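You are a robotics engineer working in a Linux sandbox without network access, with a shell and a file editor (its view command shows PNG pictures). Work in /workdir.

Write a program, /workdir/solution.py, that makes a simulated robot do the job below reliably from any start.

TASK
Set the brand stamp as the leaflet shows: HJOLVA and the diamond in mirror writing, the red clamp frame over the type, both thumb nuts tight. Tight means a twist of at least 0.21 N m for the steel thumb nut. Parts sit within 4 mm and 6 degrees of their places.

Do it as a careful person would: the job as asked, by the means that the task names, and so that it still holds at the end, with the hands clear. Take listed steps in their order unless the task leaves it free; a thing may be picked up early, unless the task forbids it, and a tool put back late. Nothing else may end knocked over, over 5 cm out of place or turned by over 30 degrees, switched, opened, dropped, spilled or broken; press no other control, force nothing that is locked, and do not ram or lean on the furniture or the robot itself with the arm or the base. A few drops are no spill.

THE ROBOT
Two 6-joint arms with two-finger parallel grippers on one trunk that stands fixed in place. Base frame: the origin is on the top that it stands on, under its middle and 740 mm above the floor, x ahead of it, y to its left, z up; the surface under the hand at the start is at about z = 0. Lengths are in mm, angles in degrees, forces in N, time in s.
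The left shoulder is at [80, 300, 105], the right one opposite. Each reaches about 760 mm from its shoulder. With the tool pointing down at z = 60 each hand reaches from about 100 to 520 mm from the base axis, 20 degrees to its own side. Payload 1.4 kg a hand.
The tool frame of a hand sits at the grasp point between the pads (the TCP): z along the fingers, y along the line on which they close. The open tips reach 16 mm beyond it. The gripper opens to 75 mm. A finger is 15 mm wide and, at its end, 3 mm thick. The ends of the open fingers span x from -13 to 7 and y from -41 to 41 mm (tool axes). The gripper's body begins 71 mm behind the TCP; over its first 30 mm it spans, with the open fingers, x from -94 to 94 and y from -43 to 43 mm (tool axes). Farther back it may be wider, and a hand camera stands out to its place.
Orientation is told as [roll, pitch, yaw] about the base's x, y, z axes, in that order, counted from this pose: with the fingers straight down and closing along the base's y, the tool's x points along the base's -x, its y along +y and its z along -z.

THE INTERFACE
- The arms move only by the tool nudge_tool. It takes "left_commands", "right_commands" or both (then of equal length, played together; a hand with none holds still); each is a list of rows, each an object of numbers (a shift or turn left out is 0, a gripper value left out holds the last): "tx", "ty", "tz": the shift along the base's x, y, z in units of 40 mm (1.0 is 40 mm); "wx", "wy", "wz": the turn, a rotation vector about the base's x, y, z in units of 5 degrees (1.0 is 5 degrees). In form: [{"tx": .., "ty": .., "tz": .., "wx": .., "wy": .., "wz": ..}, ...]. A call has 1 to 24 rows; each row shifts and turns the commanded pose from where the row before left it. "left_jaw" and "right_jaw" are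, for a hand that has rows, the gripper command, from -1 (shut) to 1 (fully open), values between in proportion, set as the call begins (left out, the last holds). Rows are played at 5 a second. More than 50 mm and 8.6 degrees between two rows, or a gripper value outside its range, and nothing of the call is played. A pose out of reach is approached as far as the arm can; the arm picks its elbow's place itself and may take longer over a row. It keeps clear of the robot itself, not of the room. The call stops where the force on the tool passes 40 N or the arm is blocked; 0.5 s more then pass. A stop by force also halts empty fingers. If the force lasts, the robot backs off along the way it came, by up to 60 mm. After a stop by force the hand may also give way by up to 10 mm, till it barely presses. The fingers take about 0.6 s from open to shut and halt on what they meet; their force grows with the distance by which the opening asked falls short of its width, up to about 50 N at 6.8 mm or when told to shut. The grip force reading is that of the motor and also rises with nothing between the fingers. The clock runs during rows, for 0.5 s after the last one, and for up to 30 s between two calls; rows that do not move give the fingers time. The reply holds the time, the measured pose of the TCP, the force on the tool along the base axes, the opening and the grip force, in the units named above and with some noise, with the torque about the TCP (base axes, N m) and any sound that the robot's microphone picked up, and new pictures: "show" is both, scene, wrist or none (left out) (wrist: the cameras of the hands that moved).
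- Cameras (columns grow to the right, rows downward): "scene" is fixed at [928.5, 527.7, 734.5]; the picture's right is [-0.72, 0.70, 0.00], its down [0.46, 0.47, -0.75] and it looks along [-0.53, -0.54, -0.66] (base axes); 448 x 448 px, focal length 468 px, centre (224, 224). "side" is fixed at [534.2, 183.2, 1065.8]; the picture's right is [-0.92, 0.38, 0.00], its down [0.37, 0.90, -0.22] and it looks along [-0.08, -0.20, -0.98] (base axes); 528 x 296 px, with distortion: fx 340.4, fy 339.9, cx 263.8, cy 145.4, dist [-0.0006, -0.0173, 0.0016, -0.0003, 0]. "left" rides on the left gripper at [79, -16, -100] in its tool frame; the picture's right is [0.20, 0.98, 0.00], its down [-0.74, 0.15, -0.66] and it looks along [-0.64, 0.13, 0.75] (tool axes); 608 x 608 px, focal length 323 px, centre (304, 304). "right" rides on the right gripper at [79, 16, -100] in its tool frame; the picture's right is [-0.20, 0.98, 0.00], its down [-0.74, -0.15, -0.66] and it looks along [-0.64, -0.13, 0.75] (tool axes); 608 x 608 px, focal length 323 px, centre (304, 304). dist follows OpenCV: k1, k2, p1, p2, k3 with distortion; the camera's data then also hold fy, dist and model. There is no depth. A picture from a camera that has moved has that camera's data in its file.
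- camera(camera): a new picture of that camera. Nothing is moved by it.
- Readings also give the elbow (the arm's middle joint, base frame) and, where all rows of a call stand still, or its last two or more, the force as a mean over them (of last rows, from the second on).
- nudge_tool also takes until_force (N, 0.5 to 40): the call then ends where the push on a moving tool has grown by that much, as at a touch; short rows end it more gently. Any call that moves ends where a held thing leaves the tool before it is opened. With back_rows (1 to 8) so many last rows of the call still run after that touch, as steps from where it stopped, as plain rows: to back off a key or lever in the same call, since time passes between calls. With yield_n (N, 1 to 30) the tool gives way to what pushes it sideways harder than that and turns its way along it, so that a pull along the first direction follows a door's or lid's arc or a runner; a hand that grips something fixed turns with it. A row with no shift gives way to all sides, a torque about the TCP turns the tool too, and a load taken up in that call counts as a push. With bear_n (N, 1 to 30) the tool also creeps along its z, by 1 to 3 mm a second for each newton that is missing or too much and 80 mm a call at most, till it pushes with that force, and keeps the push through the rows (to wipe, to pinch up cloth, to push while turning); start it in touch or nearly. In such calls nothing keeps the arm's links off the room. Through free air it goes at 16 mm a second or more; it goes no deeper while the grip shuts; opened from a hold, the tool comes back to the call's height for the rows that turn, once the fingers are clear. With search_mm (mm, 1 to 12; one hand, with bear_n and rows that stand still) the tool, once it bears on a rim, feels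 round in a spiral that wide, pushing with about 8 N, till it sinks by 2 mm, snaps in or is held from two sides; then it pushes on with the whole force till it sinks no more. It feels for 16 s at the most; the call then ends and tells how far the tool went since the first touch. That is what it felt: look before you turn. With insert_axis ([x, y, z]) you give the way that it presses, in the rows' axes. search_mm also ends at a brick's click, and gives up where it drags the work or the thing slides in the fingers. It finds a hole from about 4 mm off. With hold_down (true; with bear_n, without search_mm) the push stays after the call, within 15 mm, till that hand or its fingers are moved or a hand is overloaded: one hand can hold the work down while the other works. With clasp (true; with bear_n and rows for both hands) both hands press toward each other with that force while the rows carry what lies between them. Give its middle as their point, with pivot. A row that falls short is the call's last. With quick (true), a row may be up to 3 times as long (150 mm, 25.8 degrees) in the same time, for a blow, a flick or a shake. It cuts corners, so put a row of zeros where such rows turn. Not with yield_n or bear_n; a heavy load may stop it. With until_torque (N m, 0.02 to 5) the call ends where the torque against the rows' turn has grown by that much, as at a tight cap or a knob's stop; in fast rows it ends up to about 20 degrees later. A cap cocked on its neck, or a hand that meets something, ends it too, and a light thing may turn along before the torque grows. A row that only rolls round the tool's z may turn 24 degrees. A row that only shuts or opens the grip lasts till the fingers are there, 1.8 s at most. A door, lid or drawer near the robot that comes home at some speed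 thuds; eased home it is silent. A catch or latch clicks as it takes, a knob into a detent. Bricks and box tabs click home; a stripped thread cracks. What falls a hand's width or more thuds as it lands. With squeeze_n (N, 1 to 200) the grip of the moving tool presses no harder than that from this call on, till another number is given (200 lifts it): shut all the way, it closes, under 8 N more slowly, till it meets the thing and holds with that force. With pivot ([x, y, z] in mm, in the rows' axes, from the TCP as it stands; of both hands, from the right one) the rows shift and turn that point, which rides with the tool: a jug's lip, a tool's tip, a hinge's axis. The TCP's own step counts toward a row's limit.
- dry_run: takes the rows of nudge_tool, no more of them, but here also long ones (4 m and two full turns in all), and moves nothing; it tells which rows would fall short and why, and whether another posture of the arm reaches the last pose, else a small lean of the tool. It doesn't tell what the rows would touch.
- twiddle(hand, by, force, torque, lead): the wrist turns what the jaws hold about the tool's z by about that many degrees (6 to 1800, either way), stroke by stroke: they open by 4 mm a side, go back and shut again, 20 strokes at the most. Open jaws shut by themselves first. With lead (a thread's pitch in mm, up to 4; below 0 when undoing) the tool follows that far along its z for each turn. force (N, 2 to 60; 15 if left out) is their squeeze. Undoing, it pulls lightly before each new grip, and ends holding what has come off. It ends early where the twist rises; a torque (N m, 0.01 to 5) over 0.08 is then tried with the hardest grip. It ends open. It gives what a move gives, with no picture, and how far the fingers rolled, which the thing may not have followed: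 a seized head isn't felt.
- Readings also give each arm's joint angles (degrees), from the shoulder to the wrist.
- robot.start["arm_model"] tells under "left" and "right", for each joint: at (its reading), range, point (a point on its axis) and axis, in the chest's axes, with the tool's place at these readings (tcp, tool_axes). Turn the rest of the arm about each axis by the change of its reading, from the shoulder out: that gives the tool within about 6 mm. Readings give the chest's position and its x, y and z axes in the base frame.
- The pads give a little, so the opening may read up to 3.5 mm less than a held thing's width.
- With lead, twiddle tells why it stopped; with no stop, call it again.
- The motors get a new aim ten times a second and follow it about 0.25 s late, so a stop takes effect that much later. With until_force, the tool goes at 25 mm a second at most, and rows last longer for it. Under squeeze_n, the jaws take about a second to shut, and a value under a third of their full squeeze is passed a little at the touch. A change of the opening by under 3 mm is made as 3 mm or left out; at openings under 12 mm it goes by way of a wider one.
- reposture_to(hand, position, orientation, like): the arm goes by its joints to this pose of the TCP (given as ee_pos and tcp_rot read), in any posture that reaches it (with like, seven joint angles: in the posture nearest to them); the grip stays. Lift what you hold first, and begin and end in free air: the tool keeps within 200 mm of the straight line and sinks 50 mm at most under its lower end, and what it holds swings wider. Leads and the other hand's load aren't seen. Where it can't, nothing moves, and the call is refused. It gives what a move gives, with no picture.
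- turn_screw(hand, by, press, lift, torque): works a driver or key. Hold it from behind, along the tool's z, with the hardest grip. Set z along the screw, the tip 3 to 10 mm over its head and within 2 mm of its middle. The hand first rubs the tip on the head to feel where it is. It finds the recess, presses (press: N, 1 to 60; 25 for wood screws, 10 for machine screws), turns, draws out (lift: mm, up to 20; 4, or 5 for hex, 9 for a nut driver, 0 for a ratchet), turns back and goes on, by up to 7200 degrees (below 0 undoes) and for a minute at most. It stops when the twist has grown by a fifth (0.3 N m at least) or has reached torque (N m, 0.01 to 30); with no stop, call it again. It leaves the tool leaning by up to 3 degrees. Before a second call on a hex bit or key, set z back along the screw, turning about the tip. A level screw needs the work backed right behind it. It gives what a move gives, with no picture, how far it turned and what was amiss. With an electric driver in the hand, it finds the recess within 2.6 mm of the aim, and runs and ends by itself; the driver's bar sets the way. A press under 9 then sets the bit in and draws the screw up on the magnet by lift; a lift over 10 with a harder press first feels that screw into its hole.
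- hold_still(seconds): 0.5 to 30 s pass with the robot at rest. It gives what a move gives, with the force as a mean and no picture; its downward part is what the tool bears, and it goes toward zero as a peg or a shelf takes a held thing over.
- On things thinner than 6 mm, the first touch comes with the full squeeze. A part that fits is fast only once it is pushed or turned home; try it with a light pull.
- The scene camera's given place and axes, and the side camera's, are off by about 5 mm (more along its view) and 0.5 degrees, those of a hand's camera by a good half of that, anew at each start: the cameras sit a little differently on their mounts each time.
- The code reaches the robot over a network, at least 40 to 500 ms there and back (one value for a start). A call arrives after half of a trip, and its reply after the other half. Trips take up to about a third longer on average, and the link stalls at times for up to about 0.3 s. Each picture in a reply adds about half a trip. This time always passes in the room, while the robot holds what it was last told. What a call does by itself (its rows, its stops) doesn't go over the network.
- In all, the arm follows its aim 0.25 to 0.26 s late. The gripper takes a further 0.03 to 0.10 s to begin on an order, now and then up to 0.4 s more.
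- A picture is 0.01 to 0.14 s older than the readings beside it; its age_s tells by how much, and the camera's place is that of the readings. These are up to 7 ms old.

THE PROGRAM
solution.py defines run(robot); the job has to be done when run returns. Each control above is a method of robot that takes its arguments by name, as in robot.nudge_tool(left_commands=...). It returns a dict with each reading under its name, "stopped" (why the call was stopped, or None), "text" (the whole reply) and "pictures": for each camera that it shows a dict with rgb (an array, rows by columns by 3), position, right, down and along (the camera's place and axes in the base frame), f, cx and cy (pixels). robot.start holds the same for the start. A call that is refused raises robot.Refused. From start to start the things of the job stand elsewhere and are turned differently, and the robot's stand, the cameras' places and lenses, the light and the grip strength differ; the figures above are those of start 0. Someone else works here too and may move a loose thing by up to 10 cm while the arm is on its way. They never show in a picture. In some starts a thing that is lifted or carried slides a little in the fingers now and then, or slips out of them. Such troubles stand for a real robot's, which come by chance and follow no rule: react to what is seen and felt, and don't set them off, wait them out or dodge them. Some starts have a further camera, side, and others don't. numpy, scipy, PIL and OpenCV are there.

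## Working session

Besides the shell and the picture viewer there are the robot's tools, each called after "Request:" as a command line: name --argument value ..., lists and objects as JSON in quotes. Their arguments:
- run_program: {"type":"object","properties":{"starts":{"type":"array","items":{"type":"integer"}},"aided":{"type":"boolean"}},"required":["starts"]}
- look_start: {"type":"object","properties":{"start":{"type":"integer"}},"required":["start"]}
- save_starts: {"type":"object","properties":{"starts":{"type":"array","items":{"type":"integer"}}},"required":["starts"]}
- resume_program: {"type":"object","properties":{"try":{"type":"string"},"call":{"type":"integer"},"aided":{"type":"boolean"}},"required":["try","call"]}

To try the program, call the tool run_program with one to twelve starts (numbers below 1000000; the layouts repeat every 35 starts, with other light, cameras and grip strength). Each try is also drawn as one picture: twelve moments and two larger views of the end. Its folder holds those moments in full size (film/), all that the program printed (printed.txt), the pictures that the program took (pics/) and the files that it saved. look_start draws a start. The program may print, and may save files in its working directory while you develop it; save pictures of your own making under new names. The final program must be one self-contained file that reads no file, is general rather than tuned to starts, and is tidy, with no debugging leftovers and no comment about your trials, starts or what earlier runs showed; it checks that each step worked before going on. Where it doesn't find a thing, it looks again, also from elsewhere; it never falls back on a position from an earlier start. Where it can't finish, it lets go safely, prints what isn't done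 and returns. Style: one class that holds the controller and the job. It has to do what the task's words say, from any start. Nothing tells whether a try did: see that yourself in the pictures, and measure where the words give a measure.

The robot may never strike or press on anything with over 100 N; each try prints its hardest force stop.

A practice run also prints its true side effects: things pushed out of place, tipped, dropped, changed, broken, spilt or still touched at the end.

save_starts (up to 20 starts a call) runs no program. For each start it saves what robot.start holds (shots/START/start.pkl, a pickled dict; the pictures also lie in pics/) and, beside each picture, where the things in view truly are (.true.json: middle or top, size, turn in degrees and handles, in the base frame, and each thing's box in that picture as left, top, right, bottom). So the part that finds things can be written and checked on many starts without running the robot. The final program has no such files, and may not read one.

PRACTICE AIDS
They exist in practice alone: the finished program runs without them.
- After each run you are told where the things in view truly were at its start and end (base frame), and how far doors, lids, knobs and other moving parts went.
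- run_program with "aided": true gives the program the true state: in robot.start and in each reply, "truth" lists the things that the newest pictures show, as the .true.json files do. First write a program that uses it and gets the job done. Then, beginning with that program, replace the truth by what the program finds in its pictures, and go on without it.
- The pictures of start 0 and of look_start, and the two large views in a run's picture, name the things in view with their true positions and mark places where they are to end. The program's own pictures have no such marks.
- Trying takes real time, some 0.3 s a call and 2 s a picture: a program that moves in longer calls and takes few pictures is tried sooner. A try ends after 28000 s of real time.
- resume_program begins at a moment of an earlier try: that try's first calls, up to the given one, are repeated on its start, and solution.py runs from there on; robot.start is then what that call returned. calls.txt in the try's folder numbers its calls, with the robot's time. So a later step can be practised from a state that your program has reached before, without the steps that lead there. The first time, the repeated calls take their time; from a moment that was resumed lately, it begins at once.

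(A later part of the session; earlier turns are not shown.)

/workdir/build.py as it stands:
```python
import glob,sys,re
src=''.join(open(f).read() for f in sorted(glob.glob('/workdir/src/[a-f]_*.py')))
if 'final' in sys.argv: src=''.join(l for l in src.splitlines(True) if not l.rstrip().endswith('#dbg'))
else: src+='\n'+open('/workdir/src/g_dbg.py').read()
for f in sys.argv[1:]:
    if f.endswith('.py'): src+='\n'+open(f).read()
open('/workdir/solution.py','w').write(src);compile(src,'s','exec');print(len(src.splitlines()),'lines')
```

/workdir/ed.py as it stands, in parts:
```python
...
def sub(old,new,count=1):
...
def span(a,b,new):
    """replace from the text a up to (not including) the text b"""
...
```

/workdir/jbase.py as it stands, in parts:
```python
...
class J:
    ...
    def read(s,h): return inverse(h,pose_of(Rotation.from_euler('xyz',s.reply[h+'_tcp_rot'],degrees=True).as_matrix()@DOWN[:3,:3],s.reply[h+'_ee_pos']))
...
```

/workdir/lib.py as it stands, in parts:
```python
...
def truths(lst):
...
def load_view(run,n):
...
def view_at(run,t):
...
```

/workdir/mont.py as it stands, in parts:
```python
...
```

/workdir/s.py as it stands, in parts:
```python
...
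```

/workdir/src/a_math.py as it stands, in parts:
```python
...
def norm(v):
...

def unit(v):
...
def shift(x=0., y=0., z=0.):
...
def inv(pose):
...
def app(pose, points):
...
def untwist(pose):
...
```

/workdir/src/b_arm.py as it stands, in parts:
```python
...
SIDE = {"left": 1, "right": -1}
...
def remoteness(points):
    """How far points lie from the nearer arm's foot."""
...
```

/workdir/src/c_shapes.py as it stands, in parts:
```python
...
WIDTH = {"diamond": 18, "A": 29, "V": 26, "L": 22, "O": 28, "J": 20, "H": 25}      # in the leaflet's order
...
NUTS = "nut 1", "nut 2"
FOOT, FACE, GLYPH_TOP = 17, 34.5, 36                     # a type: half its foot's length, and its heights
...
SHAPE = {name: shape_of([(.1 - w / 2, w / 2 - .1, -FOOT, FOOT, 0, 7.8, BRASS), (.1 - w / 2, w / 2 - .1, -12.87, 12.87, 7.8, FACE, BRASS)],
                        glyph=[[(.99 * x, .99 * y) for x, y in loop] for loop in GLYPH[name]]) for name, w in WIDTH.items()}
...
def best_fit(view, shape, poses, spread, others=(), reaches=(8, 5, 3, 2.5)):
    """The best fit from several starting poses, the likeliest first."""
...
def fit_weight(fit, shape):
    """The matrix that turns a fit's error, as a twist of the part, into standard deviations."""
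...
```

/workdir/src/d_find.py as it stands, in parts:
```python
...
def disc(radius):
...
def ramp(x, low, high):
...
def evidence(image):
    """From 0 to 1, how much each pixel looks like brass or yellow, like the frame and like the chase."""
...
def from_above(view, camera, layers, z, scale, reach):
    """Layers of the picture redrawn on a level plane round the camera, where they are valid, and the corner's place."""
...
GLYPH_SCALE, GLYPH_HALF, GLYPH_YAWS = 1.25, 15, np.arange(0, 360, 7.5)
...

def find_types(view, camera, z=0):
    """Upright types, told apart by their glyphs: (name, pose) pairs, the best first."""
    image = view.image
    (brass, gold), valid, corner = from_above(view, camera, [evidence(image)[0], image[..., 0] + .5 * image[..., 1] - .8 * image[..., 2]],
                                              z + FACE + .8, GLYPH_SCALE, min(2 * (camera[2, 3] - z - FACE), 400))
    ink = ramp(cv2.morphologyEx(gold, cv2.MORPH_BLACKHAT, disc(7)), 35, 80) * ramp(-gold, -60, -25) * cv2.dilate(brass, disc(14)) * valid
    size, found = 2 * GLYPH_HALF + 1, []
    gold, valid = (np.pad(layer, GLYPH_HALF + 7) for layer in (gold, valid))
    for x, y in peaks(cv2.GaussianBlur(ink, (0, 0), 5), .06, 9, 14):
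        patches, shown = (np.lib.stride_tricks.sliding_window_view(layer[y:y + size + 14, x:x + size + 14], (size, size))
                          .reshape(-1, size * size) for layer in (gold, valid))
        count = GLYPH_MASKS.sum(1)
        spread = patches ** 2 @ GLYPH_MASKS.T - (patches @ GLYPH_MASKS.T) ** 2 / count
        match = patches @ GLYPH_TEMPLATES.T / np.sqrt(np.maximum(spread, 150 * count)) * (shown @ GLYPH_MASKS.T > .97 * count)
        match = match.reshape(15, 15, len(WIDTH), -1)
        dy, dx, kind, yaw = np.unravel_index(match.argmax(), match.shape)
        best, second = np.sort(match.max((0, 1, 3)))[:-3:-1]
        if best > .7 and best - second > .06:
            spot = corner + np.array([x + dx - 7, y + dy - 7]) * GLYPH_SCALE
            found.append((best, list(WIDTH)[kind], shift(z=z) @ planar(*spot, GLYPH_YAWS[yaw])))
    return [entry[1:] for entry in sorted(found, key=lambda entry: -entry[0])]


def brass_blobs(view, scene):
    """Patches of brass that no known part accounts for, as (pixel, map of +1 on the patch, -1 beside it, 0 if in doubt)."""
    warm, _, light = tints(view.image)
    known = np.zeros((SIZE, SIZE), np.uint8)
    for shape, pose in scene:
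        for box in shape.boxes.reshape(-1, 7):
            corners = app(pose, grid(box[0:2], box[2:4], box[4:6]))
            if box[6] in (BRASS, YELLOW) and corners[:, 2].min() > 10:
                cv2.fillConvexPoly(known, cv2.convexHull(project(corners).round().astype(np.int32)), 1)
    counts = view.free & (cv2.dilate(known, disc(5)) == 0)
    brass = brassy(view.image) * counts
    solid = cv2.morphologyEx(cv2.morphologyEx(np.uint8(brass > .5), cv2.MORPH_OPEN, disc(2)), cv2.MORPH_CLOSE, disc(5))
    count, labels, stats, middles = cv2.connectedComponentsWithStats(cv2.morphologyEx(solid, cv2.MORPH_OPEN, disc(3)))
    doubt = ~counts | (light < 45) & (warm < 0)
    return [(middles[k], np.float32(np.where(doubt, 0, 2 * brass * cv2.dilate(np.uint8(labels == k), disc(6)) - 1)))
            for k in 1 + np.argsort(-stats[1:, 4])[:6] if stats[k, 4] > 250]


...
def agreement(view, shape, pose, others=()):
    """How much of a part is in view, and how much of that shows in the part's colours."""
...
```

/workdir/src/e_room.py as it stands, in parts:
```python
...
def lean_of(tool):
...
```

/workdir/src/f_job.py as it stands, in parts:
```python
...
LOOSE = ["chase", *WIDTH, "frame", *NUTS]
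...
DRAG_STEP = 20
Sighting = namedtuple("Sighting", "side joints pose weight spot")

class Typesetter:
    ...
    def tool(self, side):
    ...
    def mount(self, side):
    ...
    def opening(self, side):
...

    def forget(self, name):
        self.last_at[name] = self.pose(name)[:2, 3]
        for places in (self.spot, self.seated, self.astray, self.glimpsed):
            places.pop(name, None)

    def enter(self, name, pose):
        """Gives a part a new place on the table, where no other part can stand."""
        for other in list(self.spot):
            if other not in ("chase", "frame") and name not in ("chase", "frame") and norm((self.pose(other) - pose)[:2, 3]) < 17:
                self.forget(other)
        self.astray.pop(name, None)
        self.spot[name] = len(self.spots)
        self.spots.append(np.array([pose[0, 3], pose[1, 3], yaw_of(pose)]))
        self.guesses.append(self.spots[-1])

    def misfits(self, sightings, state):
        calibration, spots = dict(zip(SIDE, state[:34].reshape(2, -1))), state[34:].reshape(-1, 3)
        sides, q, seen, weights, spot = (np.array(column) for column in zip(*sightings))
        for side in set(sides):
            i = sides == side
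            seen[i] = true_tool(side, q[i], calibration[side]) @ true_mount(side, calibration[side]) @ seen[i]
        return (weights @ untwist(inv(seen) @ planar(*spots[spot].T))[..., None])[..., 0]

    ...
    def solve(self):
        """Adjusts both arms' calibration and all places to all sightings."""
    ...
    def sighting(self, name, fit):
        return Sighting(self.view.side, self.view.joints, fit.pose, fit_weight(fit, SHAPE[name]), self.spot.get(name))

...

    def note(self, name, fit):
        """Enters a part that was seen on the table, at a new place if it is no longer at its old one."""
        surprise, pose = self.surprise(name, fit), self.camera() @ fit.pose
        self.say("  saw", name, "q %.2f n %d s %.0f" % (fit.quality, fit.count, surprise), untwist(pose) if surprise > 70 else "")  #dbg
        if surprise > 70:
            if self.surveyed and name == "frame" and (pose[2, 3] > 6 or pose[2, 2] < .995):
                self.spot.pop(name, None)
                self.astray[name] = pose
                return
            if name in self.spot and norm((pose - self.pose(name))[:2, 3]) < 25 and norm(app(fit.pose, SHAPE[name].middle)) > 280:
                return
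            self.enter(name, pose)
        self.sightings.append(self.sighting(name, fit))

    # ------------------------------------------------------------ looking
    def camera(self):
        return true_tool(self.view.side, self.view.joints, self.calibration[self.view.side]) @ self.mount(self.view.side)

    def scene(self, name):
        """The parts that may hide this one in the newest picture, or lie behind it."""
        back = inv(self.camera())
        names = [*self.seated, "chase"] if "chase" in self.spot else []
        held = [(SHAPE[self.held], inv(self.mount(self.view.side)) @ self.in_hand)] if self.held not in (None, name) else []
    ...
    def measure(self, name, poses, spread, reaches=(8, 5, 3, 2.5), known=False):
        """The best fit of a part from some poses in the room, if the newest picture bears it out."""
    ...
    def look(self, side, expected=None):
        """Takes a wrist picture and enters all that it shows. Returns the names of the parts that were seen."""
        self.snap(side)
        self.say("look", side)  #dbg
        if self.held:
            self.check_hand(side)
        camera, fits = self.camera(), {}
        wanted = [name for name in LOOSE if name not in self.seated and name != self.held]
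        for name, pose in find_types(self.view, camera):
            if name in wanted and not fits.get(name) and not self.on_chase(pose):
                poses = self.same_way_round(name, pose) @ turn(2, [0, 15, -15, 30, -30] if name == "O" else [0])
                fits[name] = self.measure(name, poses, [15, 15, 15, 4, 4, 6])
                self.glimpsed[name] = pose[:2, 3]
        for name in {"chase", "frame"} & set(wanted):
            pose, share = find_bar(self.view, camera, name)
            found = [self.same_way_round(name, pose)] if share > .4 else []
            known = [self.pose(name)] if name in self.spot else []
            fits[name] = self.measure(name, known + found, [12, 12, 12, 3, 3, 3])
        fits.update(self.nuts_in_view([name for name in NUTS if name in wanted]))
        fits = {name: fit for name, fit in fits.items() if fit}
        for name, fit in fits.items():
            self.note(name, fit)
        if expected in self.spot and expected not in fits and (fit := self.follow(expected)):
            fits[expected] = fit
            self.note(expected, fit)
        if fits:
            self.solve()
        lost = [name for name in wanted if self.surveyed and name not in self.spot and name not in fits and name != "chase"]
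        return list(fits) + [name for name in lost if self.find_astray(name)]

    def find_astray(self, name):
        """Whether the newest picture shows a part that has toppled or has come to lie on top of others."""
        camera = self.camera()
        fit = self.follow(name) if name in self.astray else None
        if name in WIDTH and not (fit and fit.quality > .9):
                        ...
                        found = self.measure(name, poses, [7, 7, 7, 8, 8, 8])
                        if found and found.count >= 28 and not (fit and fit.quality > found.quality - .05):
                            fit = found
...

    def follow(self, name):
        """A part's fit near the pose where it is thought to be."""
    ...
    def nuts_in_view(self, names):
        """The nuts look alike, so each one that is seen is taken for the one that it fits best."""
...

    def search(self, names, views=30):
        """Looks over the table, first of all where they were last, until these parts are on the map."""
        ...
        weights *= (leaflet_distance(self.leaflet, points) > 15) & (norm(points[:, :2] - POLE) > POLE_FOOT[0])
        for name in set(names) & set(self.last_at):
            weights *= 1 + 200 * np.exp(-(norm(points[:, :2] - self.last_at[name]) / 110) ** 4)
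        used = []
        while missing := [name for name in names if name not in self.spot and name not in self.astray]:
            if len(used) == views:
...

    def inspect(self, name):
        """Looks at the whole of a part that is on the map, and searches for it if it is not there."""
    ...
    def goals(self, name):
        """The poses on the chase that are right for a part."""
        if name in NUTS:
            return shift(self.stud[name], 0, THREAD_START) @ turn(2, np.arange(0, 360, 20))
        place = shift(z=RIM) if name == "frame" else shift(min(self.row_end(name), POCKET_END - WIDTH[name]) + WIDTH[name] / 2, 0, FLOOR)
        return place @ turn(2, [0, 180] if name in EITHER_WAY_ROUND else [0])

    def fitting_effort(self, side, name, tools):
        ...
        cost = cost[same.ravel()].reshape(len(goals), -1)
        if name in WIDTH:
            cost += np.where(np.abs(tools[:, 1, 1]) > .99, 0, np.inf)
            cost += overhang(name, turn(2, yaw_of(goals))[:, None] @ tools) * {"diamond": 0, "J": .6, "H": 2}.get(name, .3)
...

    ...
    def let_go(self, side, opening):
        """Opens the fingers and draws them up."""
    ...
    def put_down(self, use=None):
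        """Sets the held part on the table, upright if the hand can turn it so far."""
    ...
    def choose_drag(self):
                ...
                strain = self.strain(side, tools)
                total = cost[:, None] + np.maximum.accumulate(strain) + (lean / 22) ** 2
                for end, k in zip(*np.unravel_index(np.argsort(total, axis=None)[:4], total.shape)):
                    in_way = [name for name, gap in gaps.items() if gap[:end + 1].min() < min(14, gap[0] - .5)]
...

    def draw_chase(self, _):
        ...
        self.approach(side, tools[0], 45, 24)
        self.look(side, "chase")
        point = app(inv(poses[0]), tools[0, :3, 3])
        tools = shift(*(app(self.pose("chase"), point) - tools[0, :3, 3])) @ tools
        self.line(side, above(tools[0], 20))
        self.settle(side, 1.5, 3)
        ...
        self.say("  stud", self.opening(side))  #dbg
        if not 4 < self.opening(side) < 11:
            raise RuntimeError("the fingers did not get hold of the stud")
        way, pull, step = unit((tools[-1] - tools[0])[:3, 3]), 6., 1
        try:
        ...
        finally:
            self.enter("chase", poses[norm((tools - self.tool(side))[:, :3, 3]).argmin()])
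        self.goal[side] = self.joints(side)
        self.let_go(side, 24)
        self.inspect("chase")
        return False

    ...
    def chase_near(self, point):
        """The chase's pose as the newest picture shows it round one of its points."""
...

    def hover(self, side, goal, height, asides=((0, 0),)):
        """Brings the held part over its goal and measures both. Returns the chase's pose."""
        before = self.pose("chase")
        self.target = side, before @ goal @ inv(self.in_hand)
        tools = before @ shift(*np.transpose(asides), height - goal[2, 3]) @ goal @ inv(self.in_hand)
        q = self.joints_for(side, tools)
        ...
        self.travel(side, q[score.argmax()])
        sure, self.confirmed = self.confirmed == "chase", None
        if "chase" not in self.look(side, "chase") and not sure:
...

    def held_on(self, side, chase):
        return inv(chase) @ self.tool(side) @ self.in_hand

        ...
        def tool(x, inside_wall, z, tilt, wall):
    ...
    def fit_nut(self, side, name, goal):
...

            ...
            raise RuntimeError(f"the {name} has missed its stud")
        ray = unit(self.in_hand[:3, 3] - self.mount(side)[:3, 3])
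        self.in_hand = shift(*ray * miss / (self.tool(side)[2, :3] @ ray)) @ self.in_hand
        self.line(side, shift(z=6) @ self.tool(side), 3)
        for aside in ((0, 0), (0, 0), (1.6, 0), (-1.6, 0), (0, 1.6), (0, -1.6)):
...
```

View /workdir/runs/020_start23/film.png

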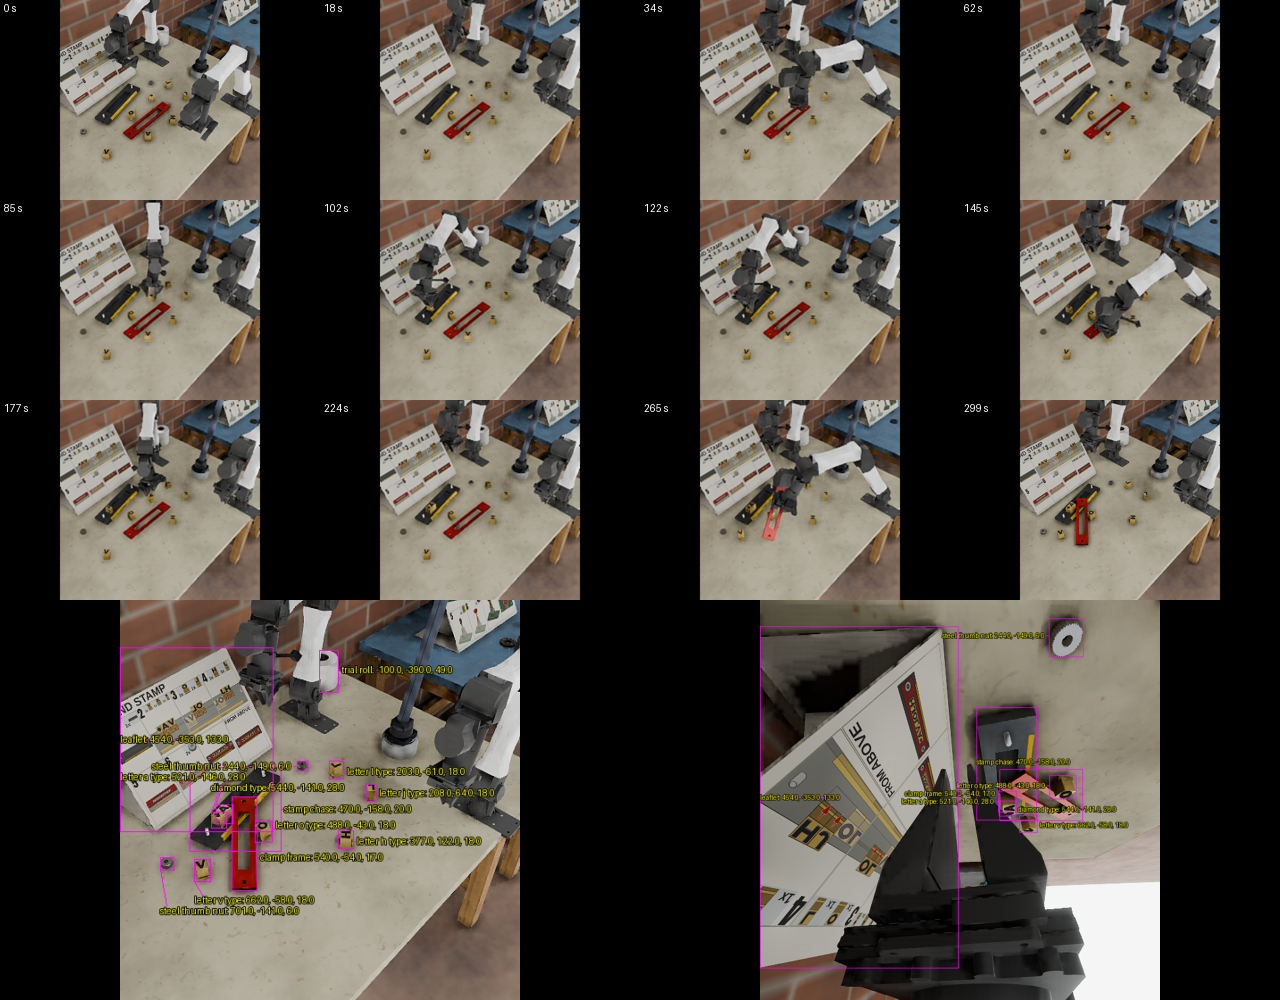

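```bash
cd /workdir && grep -n "H \|blob" runs/020_start32/log.txt | head -30 | cut -c1-160; sed -n '/ 392 PLAN V/,/ 413 PLAN/p' runs/020_start0/log.txt | cut -c1-150; sed -n '/ 254 FIT/,/ 271 /p' runs/020_start0/log.txt | cut -c1-150; sed -n '/ 702 PLAN O/,/ 763 /p' runs/020_start0/log.txt | cut -c1-150; cat t41.py t26.py | head -90
```

```text
49:  85   saw H q 0.98 n 57 s inf [ 644.9 -175.4   -2.2    0.3   -0.1  -57.5]
82: 124   blob [ 142.1 -437.5   21. ] -0.52
83: 124   blob [  93.7 -437.4   21. ] -3.44
91: 138   blob [434.2 -42.1  21. ] -0.45
92: 138   blob [ 628.9 -171.3   21. ] 0.92
93: 138   no H q 0.78 n 27 [1. 1.]
94: 138   blob [421.2 -10.6  21. ] -24.93
103: 161   blob [438.1 -41.7  21. ] -0.71
104: 161   blob [ 629.8 -172.1   21. ] 0.93
105: 161   blob [417.7 -11.1  21. ] -13.11
106: 161   astray H [ 624.3 -174.2   23.5  -71.5   84.1  -57.4] tilt 103 q 0.82 n 40
115: 167   blob [ 282.5 -158.7   21. ] -8.10
116: 167   blob [ 312.9 -152.7   21. ] -5.64
121: 173   blob [ 290.1 -159.6   21. ] -3.28
135: 210   no H q 0.67 n 15 [0.4 1. ]
136: 210   blob [ 623.6 -174.6   21. ] 0.93
137: 210   no H q 0.79 n 14 [0.4 1. ]
141: 217   blob [ 599.1 -172.2   21. ] -0.15
149: 231   no H q 0.67 n 12 [0.4 1. ]
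150: 231   blob [387.5  -8.8  21. ] -6.63
151: 231   blob [ 610.3 -174.3   21. ] 0.93
152: 231   no H q 0.86 n 21 [0.7 0.7]
153: 231   blob [384.4  26.8  21. ] -9.68
162: 262   blob [397.6  26.5  21. ] -16.42
163: 262   blob [467.1  -7.7  21. ] -11.30
179: 288   no H q 0.79 n 19 [1. 1.]
190: 315   blob [235.4 -89.1  21. ] -4.55
198: 329   blob [357.8 -10.4  21. ] -10.79
199: 329   blob [369.9 -10.2  21. ] -21.75
200: 329   blob [384.6 -10.1  21. ] -24.47
 392 PLAN V 4.4 right [ -1.9   0.   32.    0.  -10.    0. ] 0.0 50.0 True
 406 look right
 406   no chase q 1.00 n 16 [0. 1.]
 406   saw H q 0.99 n 76 s 3 
 406   saw frame q 0.99 n 75 s 1 
 410 look right
 410   no chase q 0.92 n 25 [0. 1.]
 410   saw V q 0.99 n 75 s 3 
 410   saw frame q 0.99 n 109 s 1 
 410   saw nut 2 q 1.00 n 53 s 1 
 410 TROUBLE the V was not seen under the hand
 410 CHECKPOINT 205 V
 413 PLAN V 4.1 right [ -1.9   0.   32.    0.  -10.    0. ] 0.0 50.0 True
 254 FIT diamond
 258 look right
 258   in hand [-0.3  0.2 -0.4  0.3 -2.   0.5] q 0.95 n 59
 258   no chase q 0.67 n 152 [0.7 0.9]
 258   saw frame q 0.90 n 40 s 4 
 258   saw nut 1 q 1.00 n 52 s 3 
 264 look right
 264   in hand [ 0.2  0.1 -0.5  0.3  0.2  0.4] q 0.88 n 56
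 264   saw chase q 0.99 n 275 s 21 
 264   saw nut 1 q 1.00 n 52 s 6 
 264 TROUBLE the chase was not seen under the hand
 264 CHECKPOINT 119 diamond
 267 FIT diamond
 271 look right
 702 PLAN O 13.0 left [-10.3   0.   25.8 -69.1   0.  166.2] 0.0 39.0 False
 713 TROUBLE the left arm did not arrive
 713 CHECKPOINT 371 O
 715 PLAN O 17.2 left [-11.4   0.   26.5   0.  -60.1   0. ] 0.0 33.0 False
 724 look left
 724   saw chase q 0.93 n 159 s 4 
 724   saw frame q 0.99 n 79 s 1 
 724   saw nut 1 q 0.98 n 46 s 2 
 724   astray O [423.1 -54.1  11.9 -55.7  77.3  55.5] tilt 90 q 1.00 n 40
 731 look left
 731   no frame q 1.00 n 35 [0.3 1. ]
 731   saw chase q 0.90 n 96 s 12 
 731   astray O [422.7 -54.4  11.9 -55.5  77.1  55.3] tilt 90 q 0.97 n 40
 736   pre [-0.7  1.   1.6 -0.2 -0.3 -0.2]
 737   shut 25.6
 741 RELAY O [394.9   2.9   3.9   4.2  15.8 -29.8] 44
 747 look left
 747   in hand [-1.2  0.  -0.2 -0.3  1.   1.3] q 1.00 n 45
 747   saw chase q 0.97 n 79 s 3 
 747   saw frame q 0.98 n 136 s 4 
 763 look left
# ideal-world run of the whole planning logic
__name__='x';exec(open('/workdir/t26.py').read())
import traceback
class Ideal(Typesetter):
    def say(s,*a):
        if a[0].split()[0] in('PLAN','RELAY','RAKE','DRAG','TROUBLE','STROKE'): s.out.append(a)
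    def checkpoint(s,n): pass
    def audit(s): pass
    def joints(s,side): return s.goal[side]
    def play(s,side,aims,opening=None,**k):
        s.aim[side]=aims[-1]
        if opening is not None: s.op[side]=max(opening,s.w)if opening==0 else opening
    def opening(s,side): return s.op[side]
    def settle(s,*a): pass
    def look(s,side,e=None): return list(s.spot)+list(s.astray)
    def inspect(s,n): pass
    def search(s,n): pass
    def survey(s): pass
    def take(s,side,name,grip,op):
        s.w=grip.width-.4
        try: return Typesetter.take(s,side,name,grip,op)
        finally: s.w=7.5
    def hover(s,side,goal,h,asides=((0,0),)): return Typesetter.hover(s,side,goal,h,asides)
    def chase_near(s,p): return s.pose('chase')
    def check_seat(s,*a): pass
    def press_home(s,*a): pass
    def tighten(s,n): s.choose_stroke(n);s.tight.add(n);return True
def ideal(s):
    j=world(s);del j.tool,j.opening;j.__class__=Ideal;j.out=[];j.op=dict.fromkeys(SIDE,14);j.w=7.5;j.aim=dict(j.goal);j.trail={k:np.zeros(6) for k in SIDE}
    j.robot._r.dry_run=lambda **k:dict(text='');return j
def show(j):
    o=[]
    for a in j.out:
        if a[0]=='PLAN': o.append('%s%s:%s(%s)'%(a[1][0],a[1][-1]*(a[1] in NUTS),a[3][0],a[2]))
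        elif a[0]=='RELAY': o[-1]+='>'
        elif a[0]=='STROKE': o.append('[%s%d %d]'%(a[3][0][0],a[3][1],a[3][2]-a[3][3]))
        else: o.append('\n   '+' '.join(map(str,a)))
    return ' '.join(o)
if len(sys.argv)>1 and 't41' in sys.argv[0]:
  for s in eval(sys.argv[1]):
    j=ideal(s);t0=time.time()
    try: j.set_stamp()
    except Exception: traceback.print_exc()
    print(s,show(j),'%.0fs'%(time.time()-t0),flush=True)
import os;os.chdir('/tmp')
exec(open('/workdir/solution.py').read())
import json,sys,time
exec('def tname'+open('/workdir/lib.py').read().split('def tname')[1].split('def load_view')[0])
LF={5:(634,174,-94),7:(569,188,-86)}
def world(s):
    th=sum((json.load(open(f'/workdir/shots/{s}/pics/000_{c}.true.json'))['things'] for c in ('scene','side','left','right')),[])
    seen=[];[seen.append(t) for t in th if t['centre'] not in [u['centre'] for u in seen]];T=truths(seen)
    class R: Refused=KeyError;start=pickle.load(open(f'/workdir/shots/{s}/start.pkl','rb'))
    j=Typesetter(R);j.leaflet=T.get('leaflet',planar(*LF.get(s,(0,0,0))));j.surveyed=True
    for n in LOOSE: j.enter(n,T[n])
    for side in SIDE:
        choices = PARKED + np.outer([0, -12, -25], np.eye(6)[0]) * SIDE[side]
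        gap = clearance(arm_balls(side, choices, CALIBRATION, hand_balls(side, 14)), Room([], j.leaflet, None, 0))
        j.goal[side]=j.parking[side] = choices[np.argmax(np.minimum(gap, 35))]
    j.tool=lambda side:true_tool(side,j.goal[side],j.calibration[side]);j.opening=lambda side:27
    return j
def go(j,side,T,o):
    if j.working not in(None,side): j.goal[j.working]=j.parking[j.working]
    j.working=side;q=j.joints_for(side,T);w=route(side,j.goal[side],q,j.calibration[side],j.balls(side,o),j.room(side));j.goal[side]=q
    return '!' if w is None else '~'*(len(w)-1)
if __name__=='__main__':
  for s in eval(sys.argv[1]):
    j=world(s);out=[];t0=time.time()
    along=[(inv(j.pose("chase"))@j.pose(n))[0,3] for n in NUTS];j.stud=dict(zip(NUTS,(-STUD,STUD) if along[0]<along[1] else (STUD,-STUD)))
    for n in LOOSE[1:]:
        o=n[0]+n[-1]*(n in NUTS)+':'
        try:
          for k in range(4):
            side,g,op,direct=j.choose_grip(n);lean=np.degrees(np.arcsin(g.tool[2,0]))
            o+='%s%d%s'%(side[0],round(lean),'s%d'%g.skew if g.skew else '')+go(j,side,above(j.pose(n)@turn(2,g.skew)@g.tool),op)
            j.forget(n);j.held=n;j.in_hand=inv(g.tool)
            if direct:
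                goal=j.fitting_effort(side,n,g.tool[None])[1][0];o+=go(j,side,j.pose('chase')@shift(z=60-goal[2,3])@goal@g.tool,27);j.held=None;j.seated[n]=goal
                if n in WIDTH and overhang(n,turn(2,yaw_of(goal))@g.tool)>2: o+='o%d'%overhang(n,turn(2,yaw_of(goal))@g.tool)
                break
            sp=j.choose_spot(side,n);o+=go(j,side,above(sp@g.tool),27)+'>';j.held=None;j.relays[n]+=1;j.enter(n,sp)
          if n in NUTS: h,l,a,b=j.choose_stroke(n);o+='[%s%d %d]'%(h[0],l,a-b)
        except (LookupError,RuntimeError) as e:
            o+='FAIL '+str(e)[:9];j.held=None
            if n not in j.seated:
                if n in j.spot: j.forget(n)
                j.seated[n]=j.goals(n)[0]
        out.append(o)
    print(s,' '.join(out),'%.0fs'%(time.time()-t0),flush=True)
```

```bash
cd /workdir && sed -n 44,112p runs/020_start32/log.txt | cut -c1-150; grep -n "saw H\|astray H" runs/020_start32/log.txt | cut -c1-130; rm -f v/a.png; python3 s.py x0.7 020_start32 138 161 231 020_start0 406 258 020_start23 280
```

```text
  78   saw diamond q 0.99 n 67 s 9 
  78   saw A q 0.99 n 67 s 9 
  78   saw chase q 0.92 n 140 s 7 
  85 look right
  85   no nut 1 q 0.82 n 51 [1.  0.6]
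  85   saw H q 0.98 n 57 s inf [ 644.9 -175.4   -2.2    0.3   -0.1  -57.5]
  85   saw O q 1.00 n 50 s 6 
  85   saw frame q 0.96 n 77 s 0 
  85   saw chase q 0.97 n 113 s 4 
  85   saw nut 2 q 1.00 n 48 s 2 
  92 look right
  92   no nut 1 q 0.74 n 53 [1.  0.4]
  92   saw L q 0.97 n 31 s 4 
  92   saw nut 1 q 1.00 n 52 s 3 
 102 look left
 102   no frame q 1.00 n 31 [0.1 1. ]
 102   saw V q 1.00 n 52 s inf [ 537.4  207.8   -3.9   -0.1    0.3 -172.7]
 102   saw O q 1.00 n 31 s 3 
 107 look left
 107   saw J q 0.77 n 35 s 32649 [ 646.4 -177.    -0.2   -0.3    3.   179. ]
 107   saw frame q 1.00 n 86 s 3 
 107   saw chase q 0.99 n 327 s 4 
 107 leaflet {'left': 1, 'right': -1} [ 454.9 -357.9 -178.8] 1.24
 107 MAP {'L': [472.8, 148.5, -37.0], 'A': [320.9, -197.5, 37.5], 'chase': [403.6, -83.9, -168.6], 'frame': [451.2, 30.4, -180.2], 'diamond': [180.1, 
 107 CAL left [-0.02, 0.74, -0.17, -2.33, 0.22, 1.13, -7.46, 0.22, 1.56, 0.15, -1.12, -2.35, 2.68, -1.6, -0.06, -0.15, -0.03]
 107 CAL right [0.17, 0.16, 0.09, 2.36, -0.93, -0.5, 12.13, 3.04, -3.09, -0.01, -0.97, 4.23, -0.99, -0.4, 0.23, -0.11, -0.25]
 107 SD [0.22, 0.26, 0.36, 0.34, 0.19, 0.26, 1.31, 1.32, 1.61, 0.16, 0.21, 0.71, 0.76, 0.97, 0.1, 0.15, 0.17, 0.19, 0.24, 0.27, 0.25, 0.09, 0.21, 1.17
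 107 CHECKPOINT 39 chase
 107 CHECKPOINT 39 diamond
 107 PLAN diamond 8.2 right [  5.5  -0.   32.4  46.6  -0.  173.9] 0.0 50.0 True
 119 look right
 119   no chase q 0.74 n 43 [0.2 0.9]
 119   saw diamond q 1.00 n 64 s 7 
 119   saw J q 1.00 n 106 s 60359 [ 197.8 -143.7   -1.5    0.     0.  -103.6]
 124 look right
 124   no chase q 0.88 n 25 [0.1 0.9]
 124   saw J q 0.93 n 134 s 14 
 124   saw diamond q 1.00 n 74 s 16 
 124   blob [ 142.1 -437.5   21. ] -0.52
 124   blob [  93.7 -437.4   21. ] -3.44
 128   pre [ 0.1 -0.7  1.4  0.3 -0.  -0.2]
 129   shut 25.5
 132 FIT diamond
 138 look right
 138   in hand [-0.3 -0.1  0.5 -0.6  0.4  0.2] q 1.00 n 46
 138   saw frame q 0.97 n 102 s 2 
 138   saw chase q 0.97 n 119 s 9 
 138   blob [434.2 -42.1  21. ] -0.45
 138   blob [ 628.9 -171.3   21. ] 0.92
 138   no H q 0.78 n 27 [1. 1.]
 138   blob [421.2 -10.6  21. ] -24.93
 138   chase [-0.1  0.2  0.4] -0.12 121
 143   hover [-69.6  -3.5  26.   -6.2   0.1  -0.1] x -69.4
 148   wall [-64.7   0.3  11.2  -6.   -0.8   0.4]
 152   down [-65.3  -0.2   9.1  -0.1  -0.9   0.3]
 155   packed [-77.5   0.6  10.5   0.1  -0.1   0.1] x -76.3
 161 look right
 161   saw frame q 0.98 n 97 s 4 
 161   saw chase q 0.94 n 162 s 9 
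 161   blob [438.1 -41.7  21. ] -0.71
 161   blob [ 629.8 -172.1   21. ] 0.93
 161   blob [417.7 -11.1  21. ] -13.11
 161   astray H [ 624.3 -174.2   23.5  -71.5   84.1  -57.4] tilt 103 q 0.82 n 40
 161   chase [-0.3 -0.4  0.8] -0.13 162
 161   seat diamond [ 0.6  0.1 -0.5 -0.5 -0.4  0.6] q 1.00 n 50 ray -0.1
 161 CHECKPOINT 66 A
 161 PLAN A 8.6 right [ -1.9   0.   32.    0.  -10.    0. ] 0.0 50.0 False
 167 look right
 167   saw A q 0.99 n 87 s 6 
49:  85   saw H q 0.98 n 57 s inf [ 644.9 -175.4   -2.2    0.3   -0.1  -57.5]
106: 161   astray H [ 624.3 -174.2   23.5  -71.5   84.1  -57.4] tilt 103 q 0.82 n 40
320: 576   saw H q 0.95 n 109 s inf [ 645.1 -175.4   -2.1   -0.    -0.1  121.9]
330: 599   saw H q 1.00 n 58 s 6 
334: 604   saw H q 0.90 n 100 s 17 
348: 645   saw H q 1.00 n 58 s 5 
397: 757   saw H q 0.97 n 102 s 5 
399: 763   saw H q 0.97 n 93 s 8 
409: 796   saw H q 1.00 n 86 s 5 
412: 802   saw H q 1.00 n 108 s 4 
```

View /workdir/v/a.png

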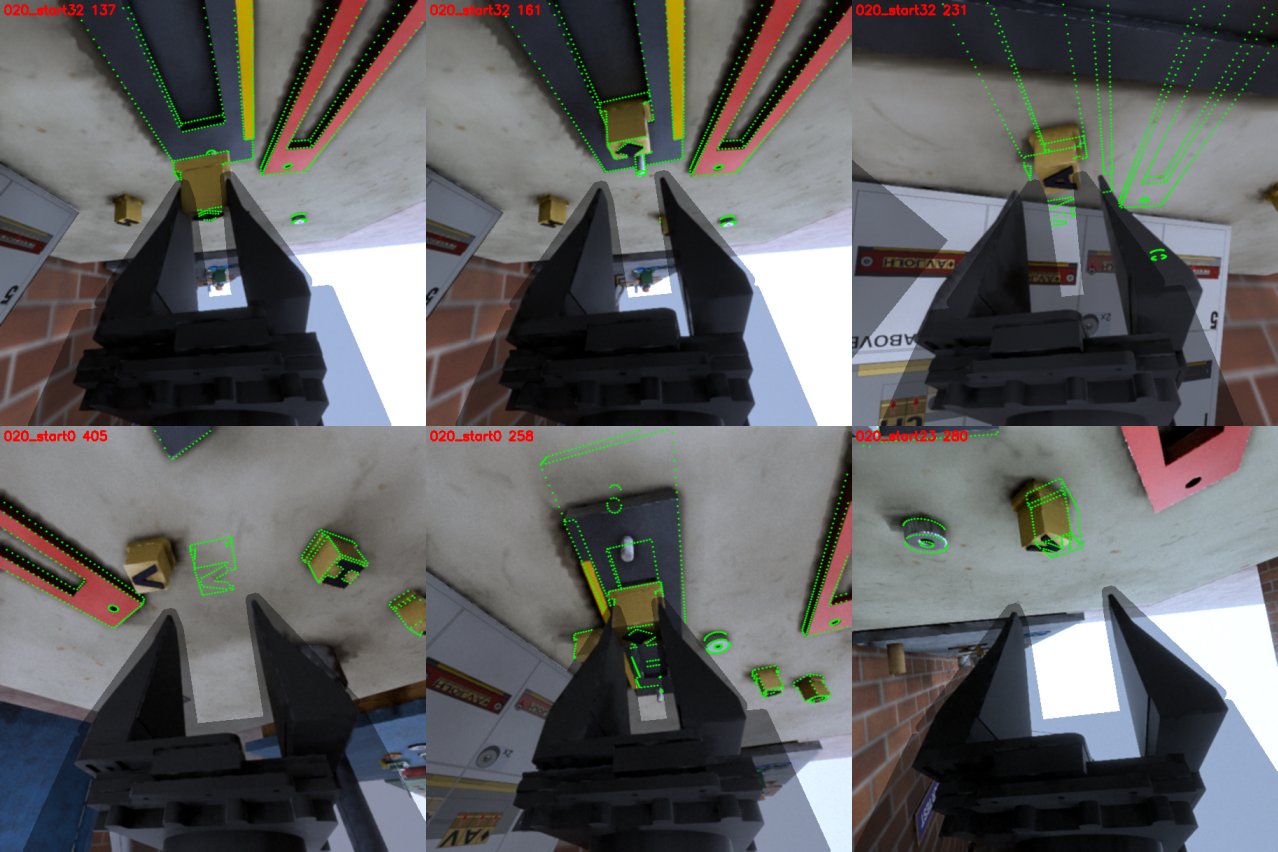

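```bash
cd /workdir && export OMP_NUM_THREADS=1 OPENBLAS_NUM_THREADS=1; ls runs/020_start32/pics/*.png | wc -l; ls runs/020_start32/v*.pkl | wc -l; ls runs/020_start32/pics | head -30 | tr '\n' ' '; cat > t44.py <<'E'
exec(open('/workdir/lib.py').read())
for run,t in (('020_start0',406),('020_start23',280)):
    d,v=load_view(run,view_at(run,t));cam=d['camera']
    print([(n,untwist(p)) for n,p in find_types(v,cam)])
    print([(t['name'],t['centre'],t['yaw']) for t in d['truth'] if 'v type' in t['name']], untwist(d['poses']['V']))
    T=truths(d['truth'])['V'];f=best_fit(v,SHAPE['V'],[inv(cam)@T],[15,15,15,4,4,6]);print(f.quality,f.count,untwist(cam@f.pose),agreement(v,SHAPE['V'],f.pose))
    image=v.image
    (brass, gold), valid, corner = from_above(v, cam, [evidence(image)[0], image[..., 0] + .5 * image[..., 1] - .8 * image[..., 2]],FACE + .8, GLYPH_SCALE, min(2 * (cam[2, 3] - FACE), 400))
    ink = ramp(cv2.morphologyEx(gold, cv2.MORPH_BLACKHAT, disc(7)), 35, 80) * ramp(-gold, -60, -25) * cv2.dilate(brass, disc(14)) * valid
    print(cam[:3,3],gold.shape)
    cv2.imwrite('v/%s.png'%run,cv2.resize(np.hstack([gold,ink*255]),None,fx=1.5,fy=1.5))
E
python3 t44.py
```

```text
102
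98
000_left.json 000_left.png 000_right.json 000_right.png 000_scene.json 000_scene.png 000_side.json 000_side.png 003_left.json 003_left.png 004_right.json 004_right.png 007_left.json 007_left.png 009_right.json 009_right.png 016_right.json 016_right.png 019_right.json 019_right.png 022_right.json 022_right.png 025_right.json 025_right.png 028_right.json 028_right.png 032_left.json 032_left.png 035_left.json 035_left.png [('H', array([157.06, -95.69,   0.  ,   0.  ,   0.  , 120.  ]))]
[('letter v type', [256.0, 15.0, 18.0], 147.0)] [219.74 -20.91   0.     0.     0.   150.  ]
0.9896907216494846 97 [255.    17.22  -1.06   0.41  -0.04 146.94] (np.float64(1.0), np.float64(0.9263455446580235))
[303.44 -88.05 178.94] (463, 463)
[]
[('letter v type', [662.0, -58.0, 18.0], 152.0)] [659.86 -47.52   0.     0.     0.   128.87]
0.9797979797979798 99 [662.13 -56.45  -2.01   0.28  -0.66 151.94] (np.float64(1.0), np.float64(0.9545808015046297))
[ 510.89 -102.71  111.09] (246, 246)[ WARN:0@0.580] global loadsave.cpp:1063 imwrite_ Unsupported depth image for selected encoder is fallbacked to CV_8U.
```

```bash
cd /workdir && export OMP_NUM_THREADS=1 OPENBLAS_NUM_THREADS=1; cat t38.py; cat > t44.py <<'E'
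exec(open('/workdir/lib.py').read())
src=open('/workdir/src/d_find.py').read();a=src.index('def find_types');b=src.index('def brass_blobs')
exec(src[a:b].replace("        if best > .7","        print(corner+np.array([x,y])*1.25,list(WIDTH)[kind],'%.2f %.2f'%(best,second))\n        if best > .7"))
for run,t in (('020_start0',406),('020_start23',280)):
    d,v=load_view(run,view_at(run,t));cam=d['camera'];find_types(v,cam)
E
python3 t44.py; rm -f v/a.png; python3 -c "
import cv2,numpy as np
a=cv2.imread('v/020_start0.png');cv2.imwrite('v/a.png',a[250:600])"
```

```text
exec(open('/workdir/lib.py').read())
from multiprocessing import Pool
cv2.setNumThreads(1)
S=pickle.load(open('/workdir/types.pkl','rb'))
def one(a):
    run,n,c=a;d,v=load_view(run,n);F=find_types(v,d['camera']);r=[]
    for k,P,yaw,s in c:
        near=[(m,p) for m,p in F if norm(p[:2,3]-P[:2])<28]
        ok=[p for m,p in near if m==k]
        st='ok' if ok else 'wrong' if near else 'miss'
        if ok:
            e=(yaw_of(ok[0])-yaw+180)%360-180
            if k in EITHER_WAY_ROUND: e=(e+90)%180-90
            if abs(e)>20 and k!='O': st='yaw'
        r.append((st,run,n,k,s,P))
    return r,len(F)
if __name__=='__main__':
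    import os,time,collections;t0=time.time()
    with Pool(os.cpu_count()) as p: R=p.map(one,S)
    A=[x for r,_ in R for x in r];print(collections.Counter(x[0] for x in A),collections.Counter(x[0] for x in A if x[4]>.8),'proposals',sum(n for _,n in R),'%.0fs'%(time.time()-t0))
    print(collections.Counter(x[3] for x in A if x[0]!='ok'))
    bad=[x for x in A if x[0]!='ok' and x[4]>.75];ims=[]
    for st,run,n,k,s,P in bad[::max(1,len(bad)//60)][:60]:
        d,v=load_view(run,n);u=project(app(inv(d['camera']),P));im=cv2.getRectSubPix(np.clip(v.image,0,255).astype(np.uint8)[...,::-1].copy(),(100,100),tuple(u.tolist()))
        cv2.putText(im,st+' '+k,(2,10),0,.35,(0,0,255),1);ims.append(im)
    while len(ims)%12: ims.append(ims[0]*0)
    cv2.imwrite('v/a.png',np.vstack([np.hstack(ims[i:i+12]) for i in range(0,len(ims),12)]))
[264.56  33.06] J 0.69 0.68
[292.06  33.06] J 0.71 0.69
[157.06 -96.94] H 0.91 0.75
[308.31  66.81] J 0.69 0.67
[257.06 -16.94] diamond 0.76 0.73
[663.95 -58.4 ] J 0.58 0.33
[606.45 -82.15] diamond 0.74 0.69
```

View /workdir/v/a.png

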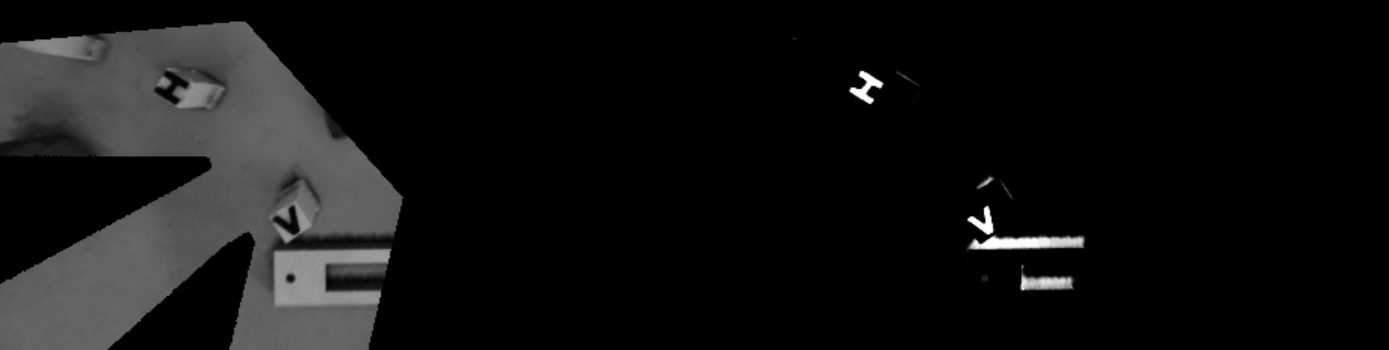

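```bash
cd /workdir && export OMP_NUM_THREADS=1 OPENBLAS_NUM_THREADS=1; python3 t38.py; cp -r src src_v3; cat > p5.py <<'E'
from ed import *
span("""    image = view.image
    (brass, gold), valid, corner""","""    size, found = 2 * GLYPH_HALF""","""    layers = [*evidence(view.image)[:2], view.image @ np.float32([1, .5, -.8])]
    reach = min(2 * (camera[2, 3] - z - FACE), 400)
    (brass, red, gold), valid, corner = from_above(view, camera, layers, z + FACE + .8, GLYPH_SCALE, reach)
    ink = ramp(cv2.morphologyEx(gold, cv2.MORPH_BLACKHAT, disc(7)), 35, 80) * ramp(-gold, -60, -25)
    ink *= cv2.dilate(brass, disc(14)) * valid * (1 - red)
""")
# sightings carry their quality
sub('''Sighting = namedtuple("Sighting", "side joints pose weight spot")''','''Sighting = namedtuple("Sighting", "side joints pose weight spot quality")''')
sub("sides, q, seen, weights, spot = (np.array","sides, q, seen, weights, spot, _ = (np.array")
sub("fit_weight(fit, SHAPE[name]), self.spot.get(name))","fit_weight(fit, SHAPE[name]), self.spot.get(name), fit.quality)")
span("    def note(self, name, fit):","    # ------------------------------------------------------------ looking",'''    def best_quality(self, name):
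        """How well a part has been seen at its place on the map."""
        return max((s.quality for s in self.sightings if s.spot == self.spot.get(name)), default=0)

    def note(self, name, fit):
        """Enters a part that was seen on the table. Returns False if the fit is too poor to overrule the map."""
        surprise, pose = self.surprise(name, fit), self.camera() @ fit.pose
        self.say("  saw", name, "q %.2f n %d s %.0f" % (fit.quality, fit.count, surprise), untwist(pose) if surprise > 70 else "")  #dbg
        if surprise > 70:
            slight = name in self.spot and norm((pose - self.pose(name))[:2, 3]) < 25
            if slight and norm(app(fit.pose, SHAPE[name].middle)) > 280 and fit.quality < self.best_quality(name) + .05:
                return True
            if fit.quality < min(self.best_quality(name), .87):
                return False
            if self.surveyed and name == "frame" and (pose[2, 3] > 6 or pose[2, 2] < .995):
                self.spot.pop(name, None)
                self.astray[name] = pose
                return True
            self.enter(name, pose)
        self.sightings.append(self.sighting(name, fit))
        return True

''')
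span('''            known = [self.pose(name)] if name in self.spot else []''','''        lost = [name for name in wanted''','''            poses = [self.pose(name)] * (name in self.spot) + found if name in self.spot else found
            fits[name] = self.measure(name, [pose @ shift(x) for x in (0, 14, -14) for pose in poses], [12, 12, 12, 3, 3, 3])
        fits.update(self.nuts_in_view([name for name in NUTS if name in wanted]))
        seen = [name for name, fit in fits.items() if fit and self.note(name, fit)]
        if expected in self.spot and expected not in seen and (fit := self.follow(expected)) and self.note(expected, fit):
            seen.append(expected)
        if seen:
            self.solve()
''')
sub('''poses = [self.pose(name)] * (name in self.spot) + found if name in self.spot else found''','''poses = [self.pose(name), *found] if name in self.spot else found''')
sub('''and name not in fits and name != "chase"]
        return list(fits) + [''','''and name not in seen and name != "chase"]
        return seen + [''')
sub("if found and found.count >= 28 and not","if found and found.count >= 28 and found.quality > .88 and not")
sub('''        while missing := [name for name in names if name not in self.spot and name not in self.astray]:''','''        while missing := [name for name in names if self.is_lost(name)]:''')
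sub('''    def search(self, names, views=30):''','''    def is_lost(self, name):
        if name == "chase":
            return not self.best_quality(name)
        return name not in (*self.spot, *self.seated, *self.astray, self.held)

    def search(self, names, views=30):''')
sub('''        for name in set(names) & set(self.last_at):''','''        for name in filter(self.is_lost, set(names) & set(self.last_at)):''')
span("    def forget(self, name):","    def enter(self",'''    def forget(self, name):
        """Takes a part off the map. The chase, which others rest on, keeps a place that has yet to be confirmed."""
        pose = self.pose(name)
        self.last_at[name] = pose[:2, 3]
        for places in (self.spot, self.seated, self.astray, self.glimpsed):
            places.pop(name, None)
        if name == "chase":
            self.enter(name, pose)

''')
# the drag
sub('''        if self.held:
            self.put_down()
        if remoteness(app(self.pose("chase")''','''        if self.held:
            self.put_down()
        self.search(LOOSE)
        if remoteness(app(self.pose("chase")''')
sub('''        self.look(side, "chase")
        point = app(inv(poses[0]), tools[0, :3, 3])
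        tools = shift(*(app(self.pose("chase"), point) - tools[0, :3, 3])) @ tools
''','''        point = app(inv(poses[0]), tools[0, :3, 3])
        tools = shift(*(app(self.confirm_chase(side, point), point) - tools[0, :3, 3])) @ tools
''')
sub('''        if not 4 < self.opening(side) < 11:
''','''        if not 4 < self.opening(side) < 11:
            self.forget("chase")
''')
sub('''            self.enter("chase", poses[norm((tools - self.tool(side))[:, :3, 3]).argmin()])
''','''            self.enter("chase", poses[norm((tools - self.tool(side))[:, :3, 3]).argmin()])
            self.forget("chase")
''')
sub('''        self.let_go(side, 24)
        self.inspect("chase")
''','''        self.let_go(side, 24)
        self.inspect("chase")
''')
sub('''                total = cost[:, None] + np.maximum.accumulate(strain) + (lean / 22) ** 2
''','''                total = cost[:, None] + np.maximum.accumulate(strain) + (lean / 22) ** 2 + 5 * slip ** 2
''')
sub('''            for side in SIDE:
                strain = self.strain(side, tools)
''','''            slip = np.cross(tools[0, :, :3, 1], unit(tips[-1, 0] - tips[0, 0]))[:, 2]
            for side in SIDE:
                strain = self.strain(side, tools)
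''')
span('''        sure, self.confirmed = self.confirmed == "chase", None''','''    def held_on(''','''        return self.confirm_chase(side, goal[:3, 3])

''')
sub('''    def hover(self, side, goal''','''    def confirm_chase(self, side, point):
        """Makes sure that the chase is where it was, and measures its pose round one of its points."""
        before, sure, self.confirmed = self.pose("chase"), self.confirmed == "chase", None
        if "chase" not in self.look(side, "chase") and not sure:
            self.inspect("chase")
            raise RuntimeError("the chase was not seen under the hand")
        if np.abs(untwist(inv(before) @ self.pose("chase"))).max() > 12:
            raise RuntimeError("the chase has been moved")
        return self.chase_near(point)

    def hover(self, side, goal''')
sub('''        before = self.pose("chase")
        self.target = side, before @ goal @ inv(self.in_hand)
        tools = before @ shift(''','''        self.target = side, self.pose("chase") @ goal @ inv(self.in_hand)
        tools = self.pose("chase") @ shift(''')
# the nut's height is shared between the camera's ray and the arm
sub('''        ray = unit(self.in_hand[:3, 3] - self.mount(side)[:3, 3])
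        self.in_hand = shift(*ray * miss / (self.tool(side)[2, :3] @ ray)) @ self.in_hand
''','''        ray, up = unit(self.in_hand[:3, 3] - self.mount(side)[:3, 3]), self.tool(side)[2, :3]
        doubt = ray * (ray @ up) + .4 * up                    # a picture tells least along its line of sight
        self.in_hand = shift(*doubt * miss / (doubt @ up)) @ self.in_hand
''')
sub('''        if name in WIDTH:
            cost += np.where(np.abs(tools[:, 1, 1]) > .99''','''        if name in NUTS:
            cost += (lean_of(tools) / 25) ** 4 / 2
        if name in WIDTH:
            cost += np.where(np.abs(tools[:, 1, 1]) > .99''')
E
python3 p5.py && python3 build.py && python3 t38.py
```

```text
Counter({'ok': 397, 'miss': 29, 'wrong': 2}) Counter({'ok': 306, 'miss': 17, 'wrong': 2}) proposals 574 17s
Counter({'V': 10, 'L': 6, 'H': 5, 'A': 4, 'O': 3, 'diamond': 2, 'J': 1})
2175 lines
Counter({'ok': 397, 'miss': 29, 'wrong': 2}) Counter({'ok': 306, 'miss': 17, 'wrong': 2}) proposals 560 16s
Counter({'V': 10, 'L': 6, 'H': 5, 'A': 4, 'O': 3, 'diamond': 2, 'J': 1})
```

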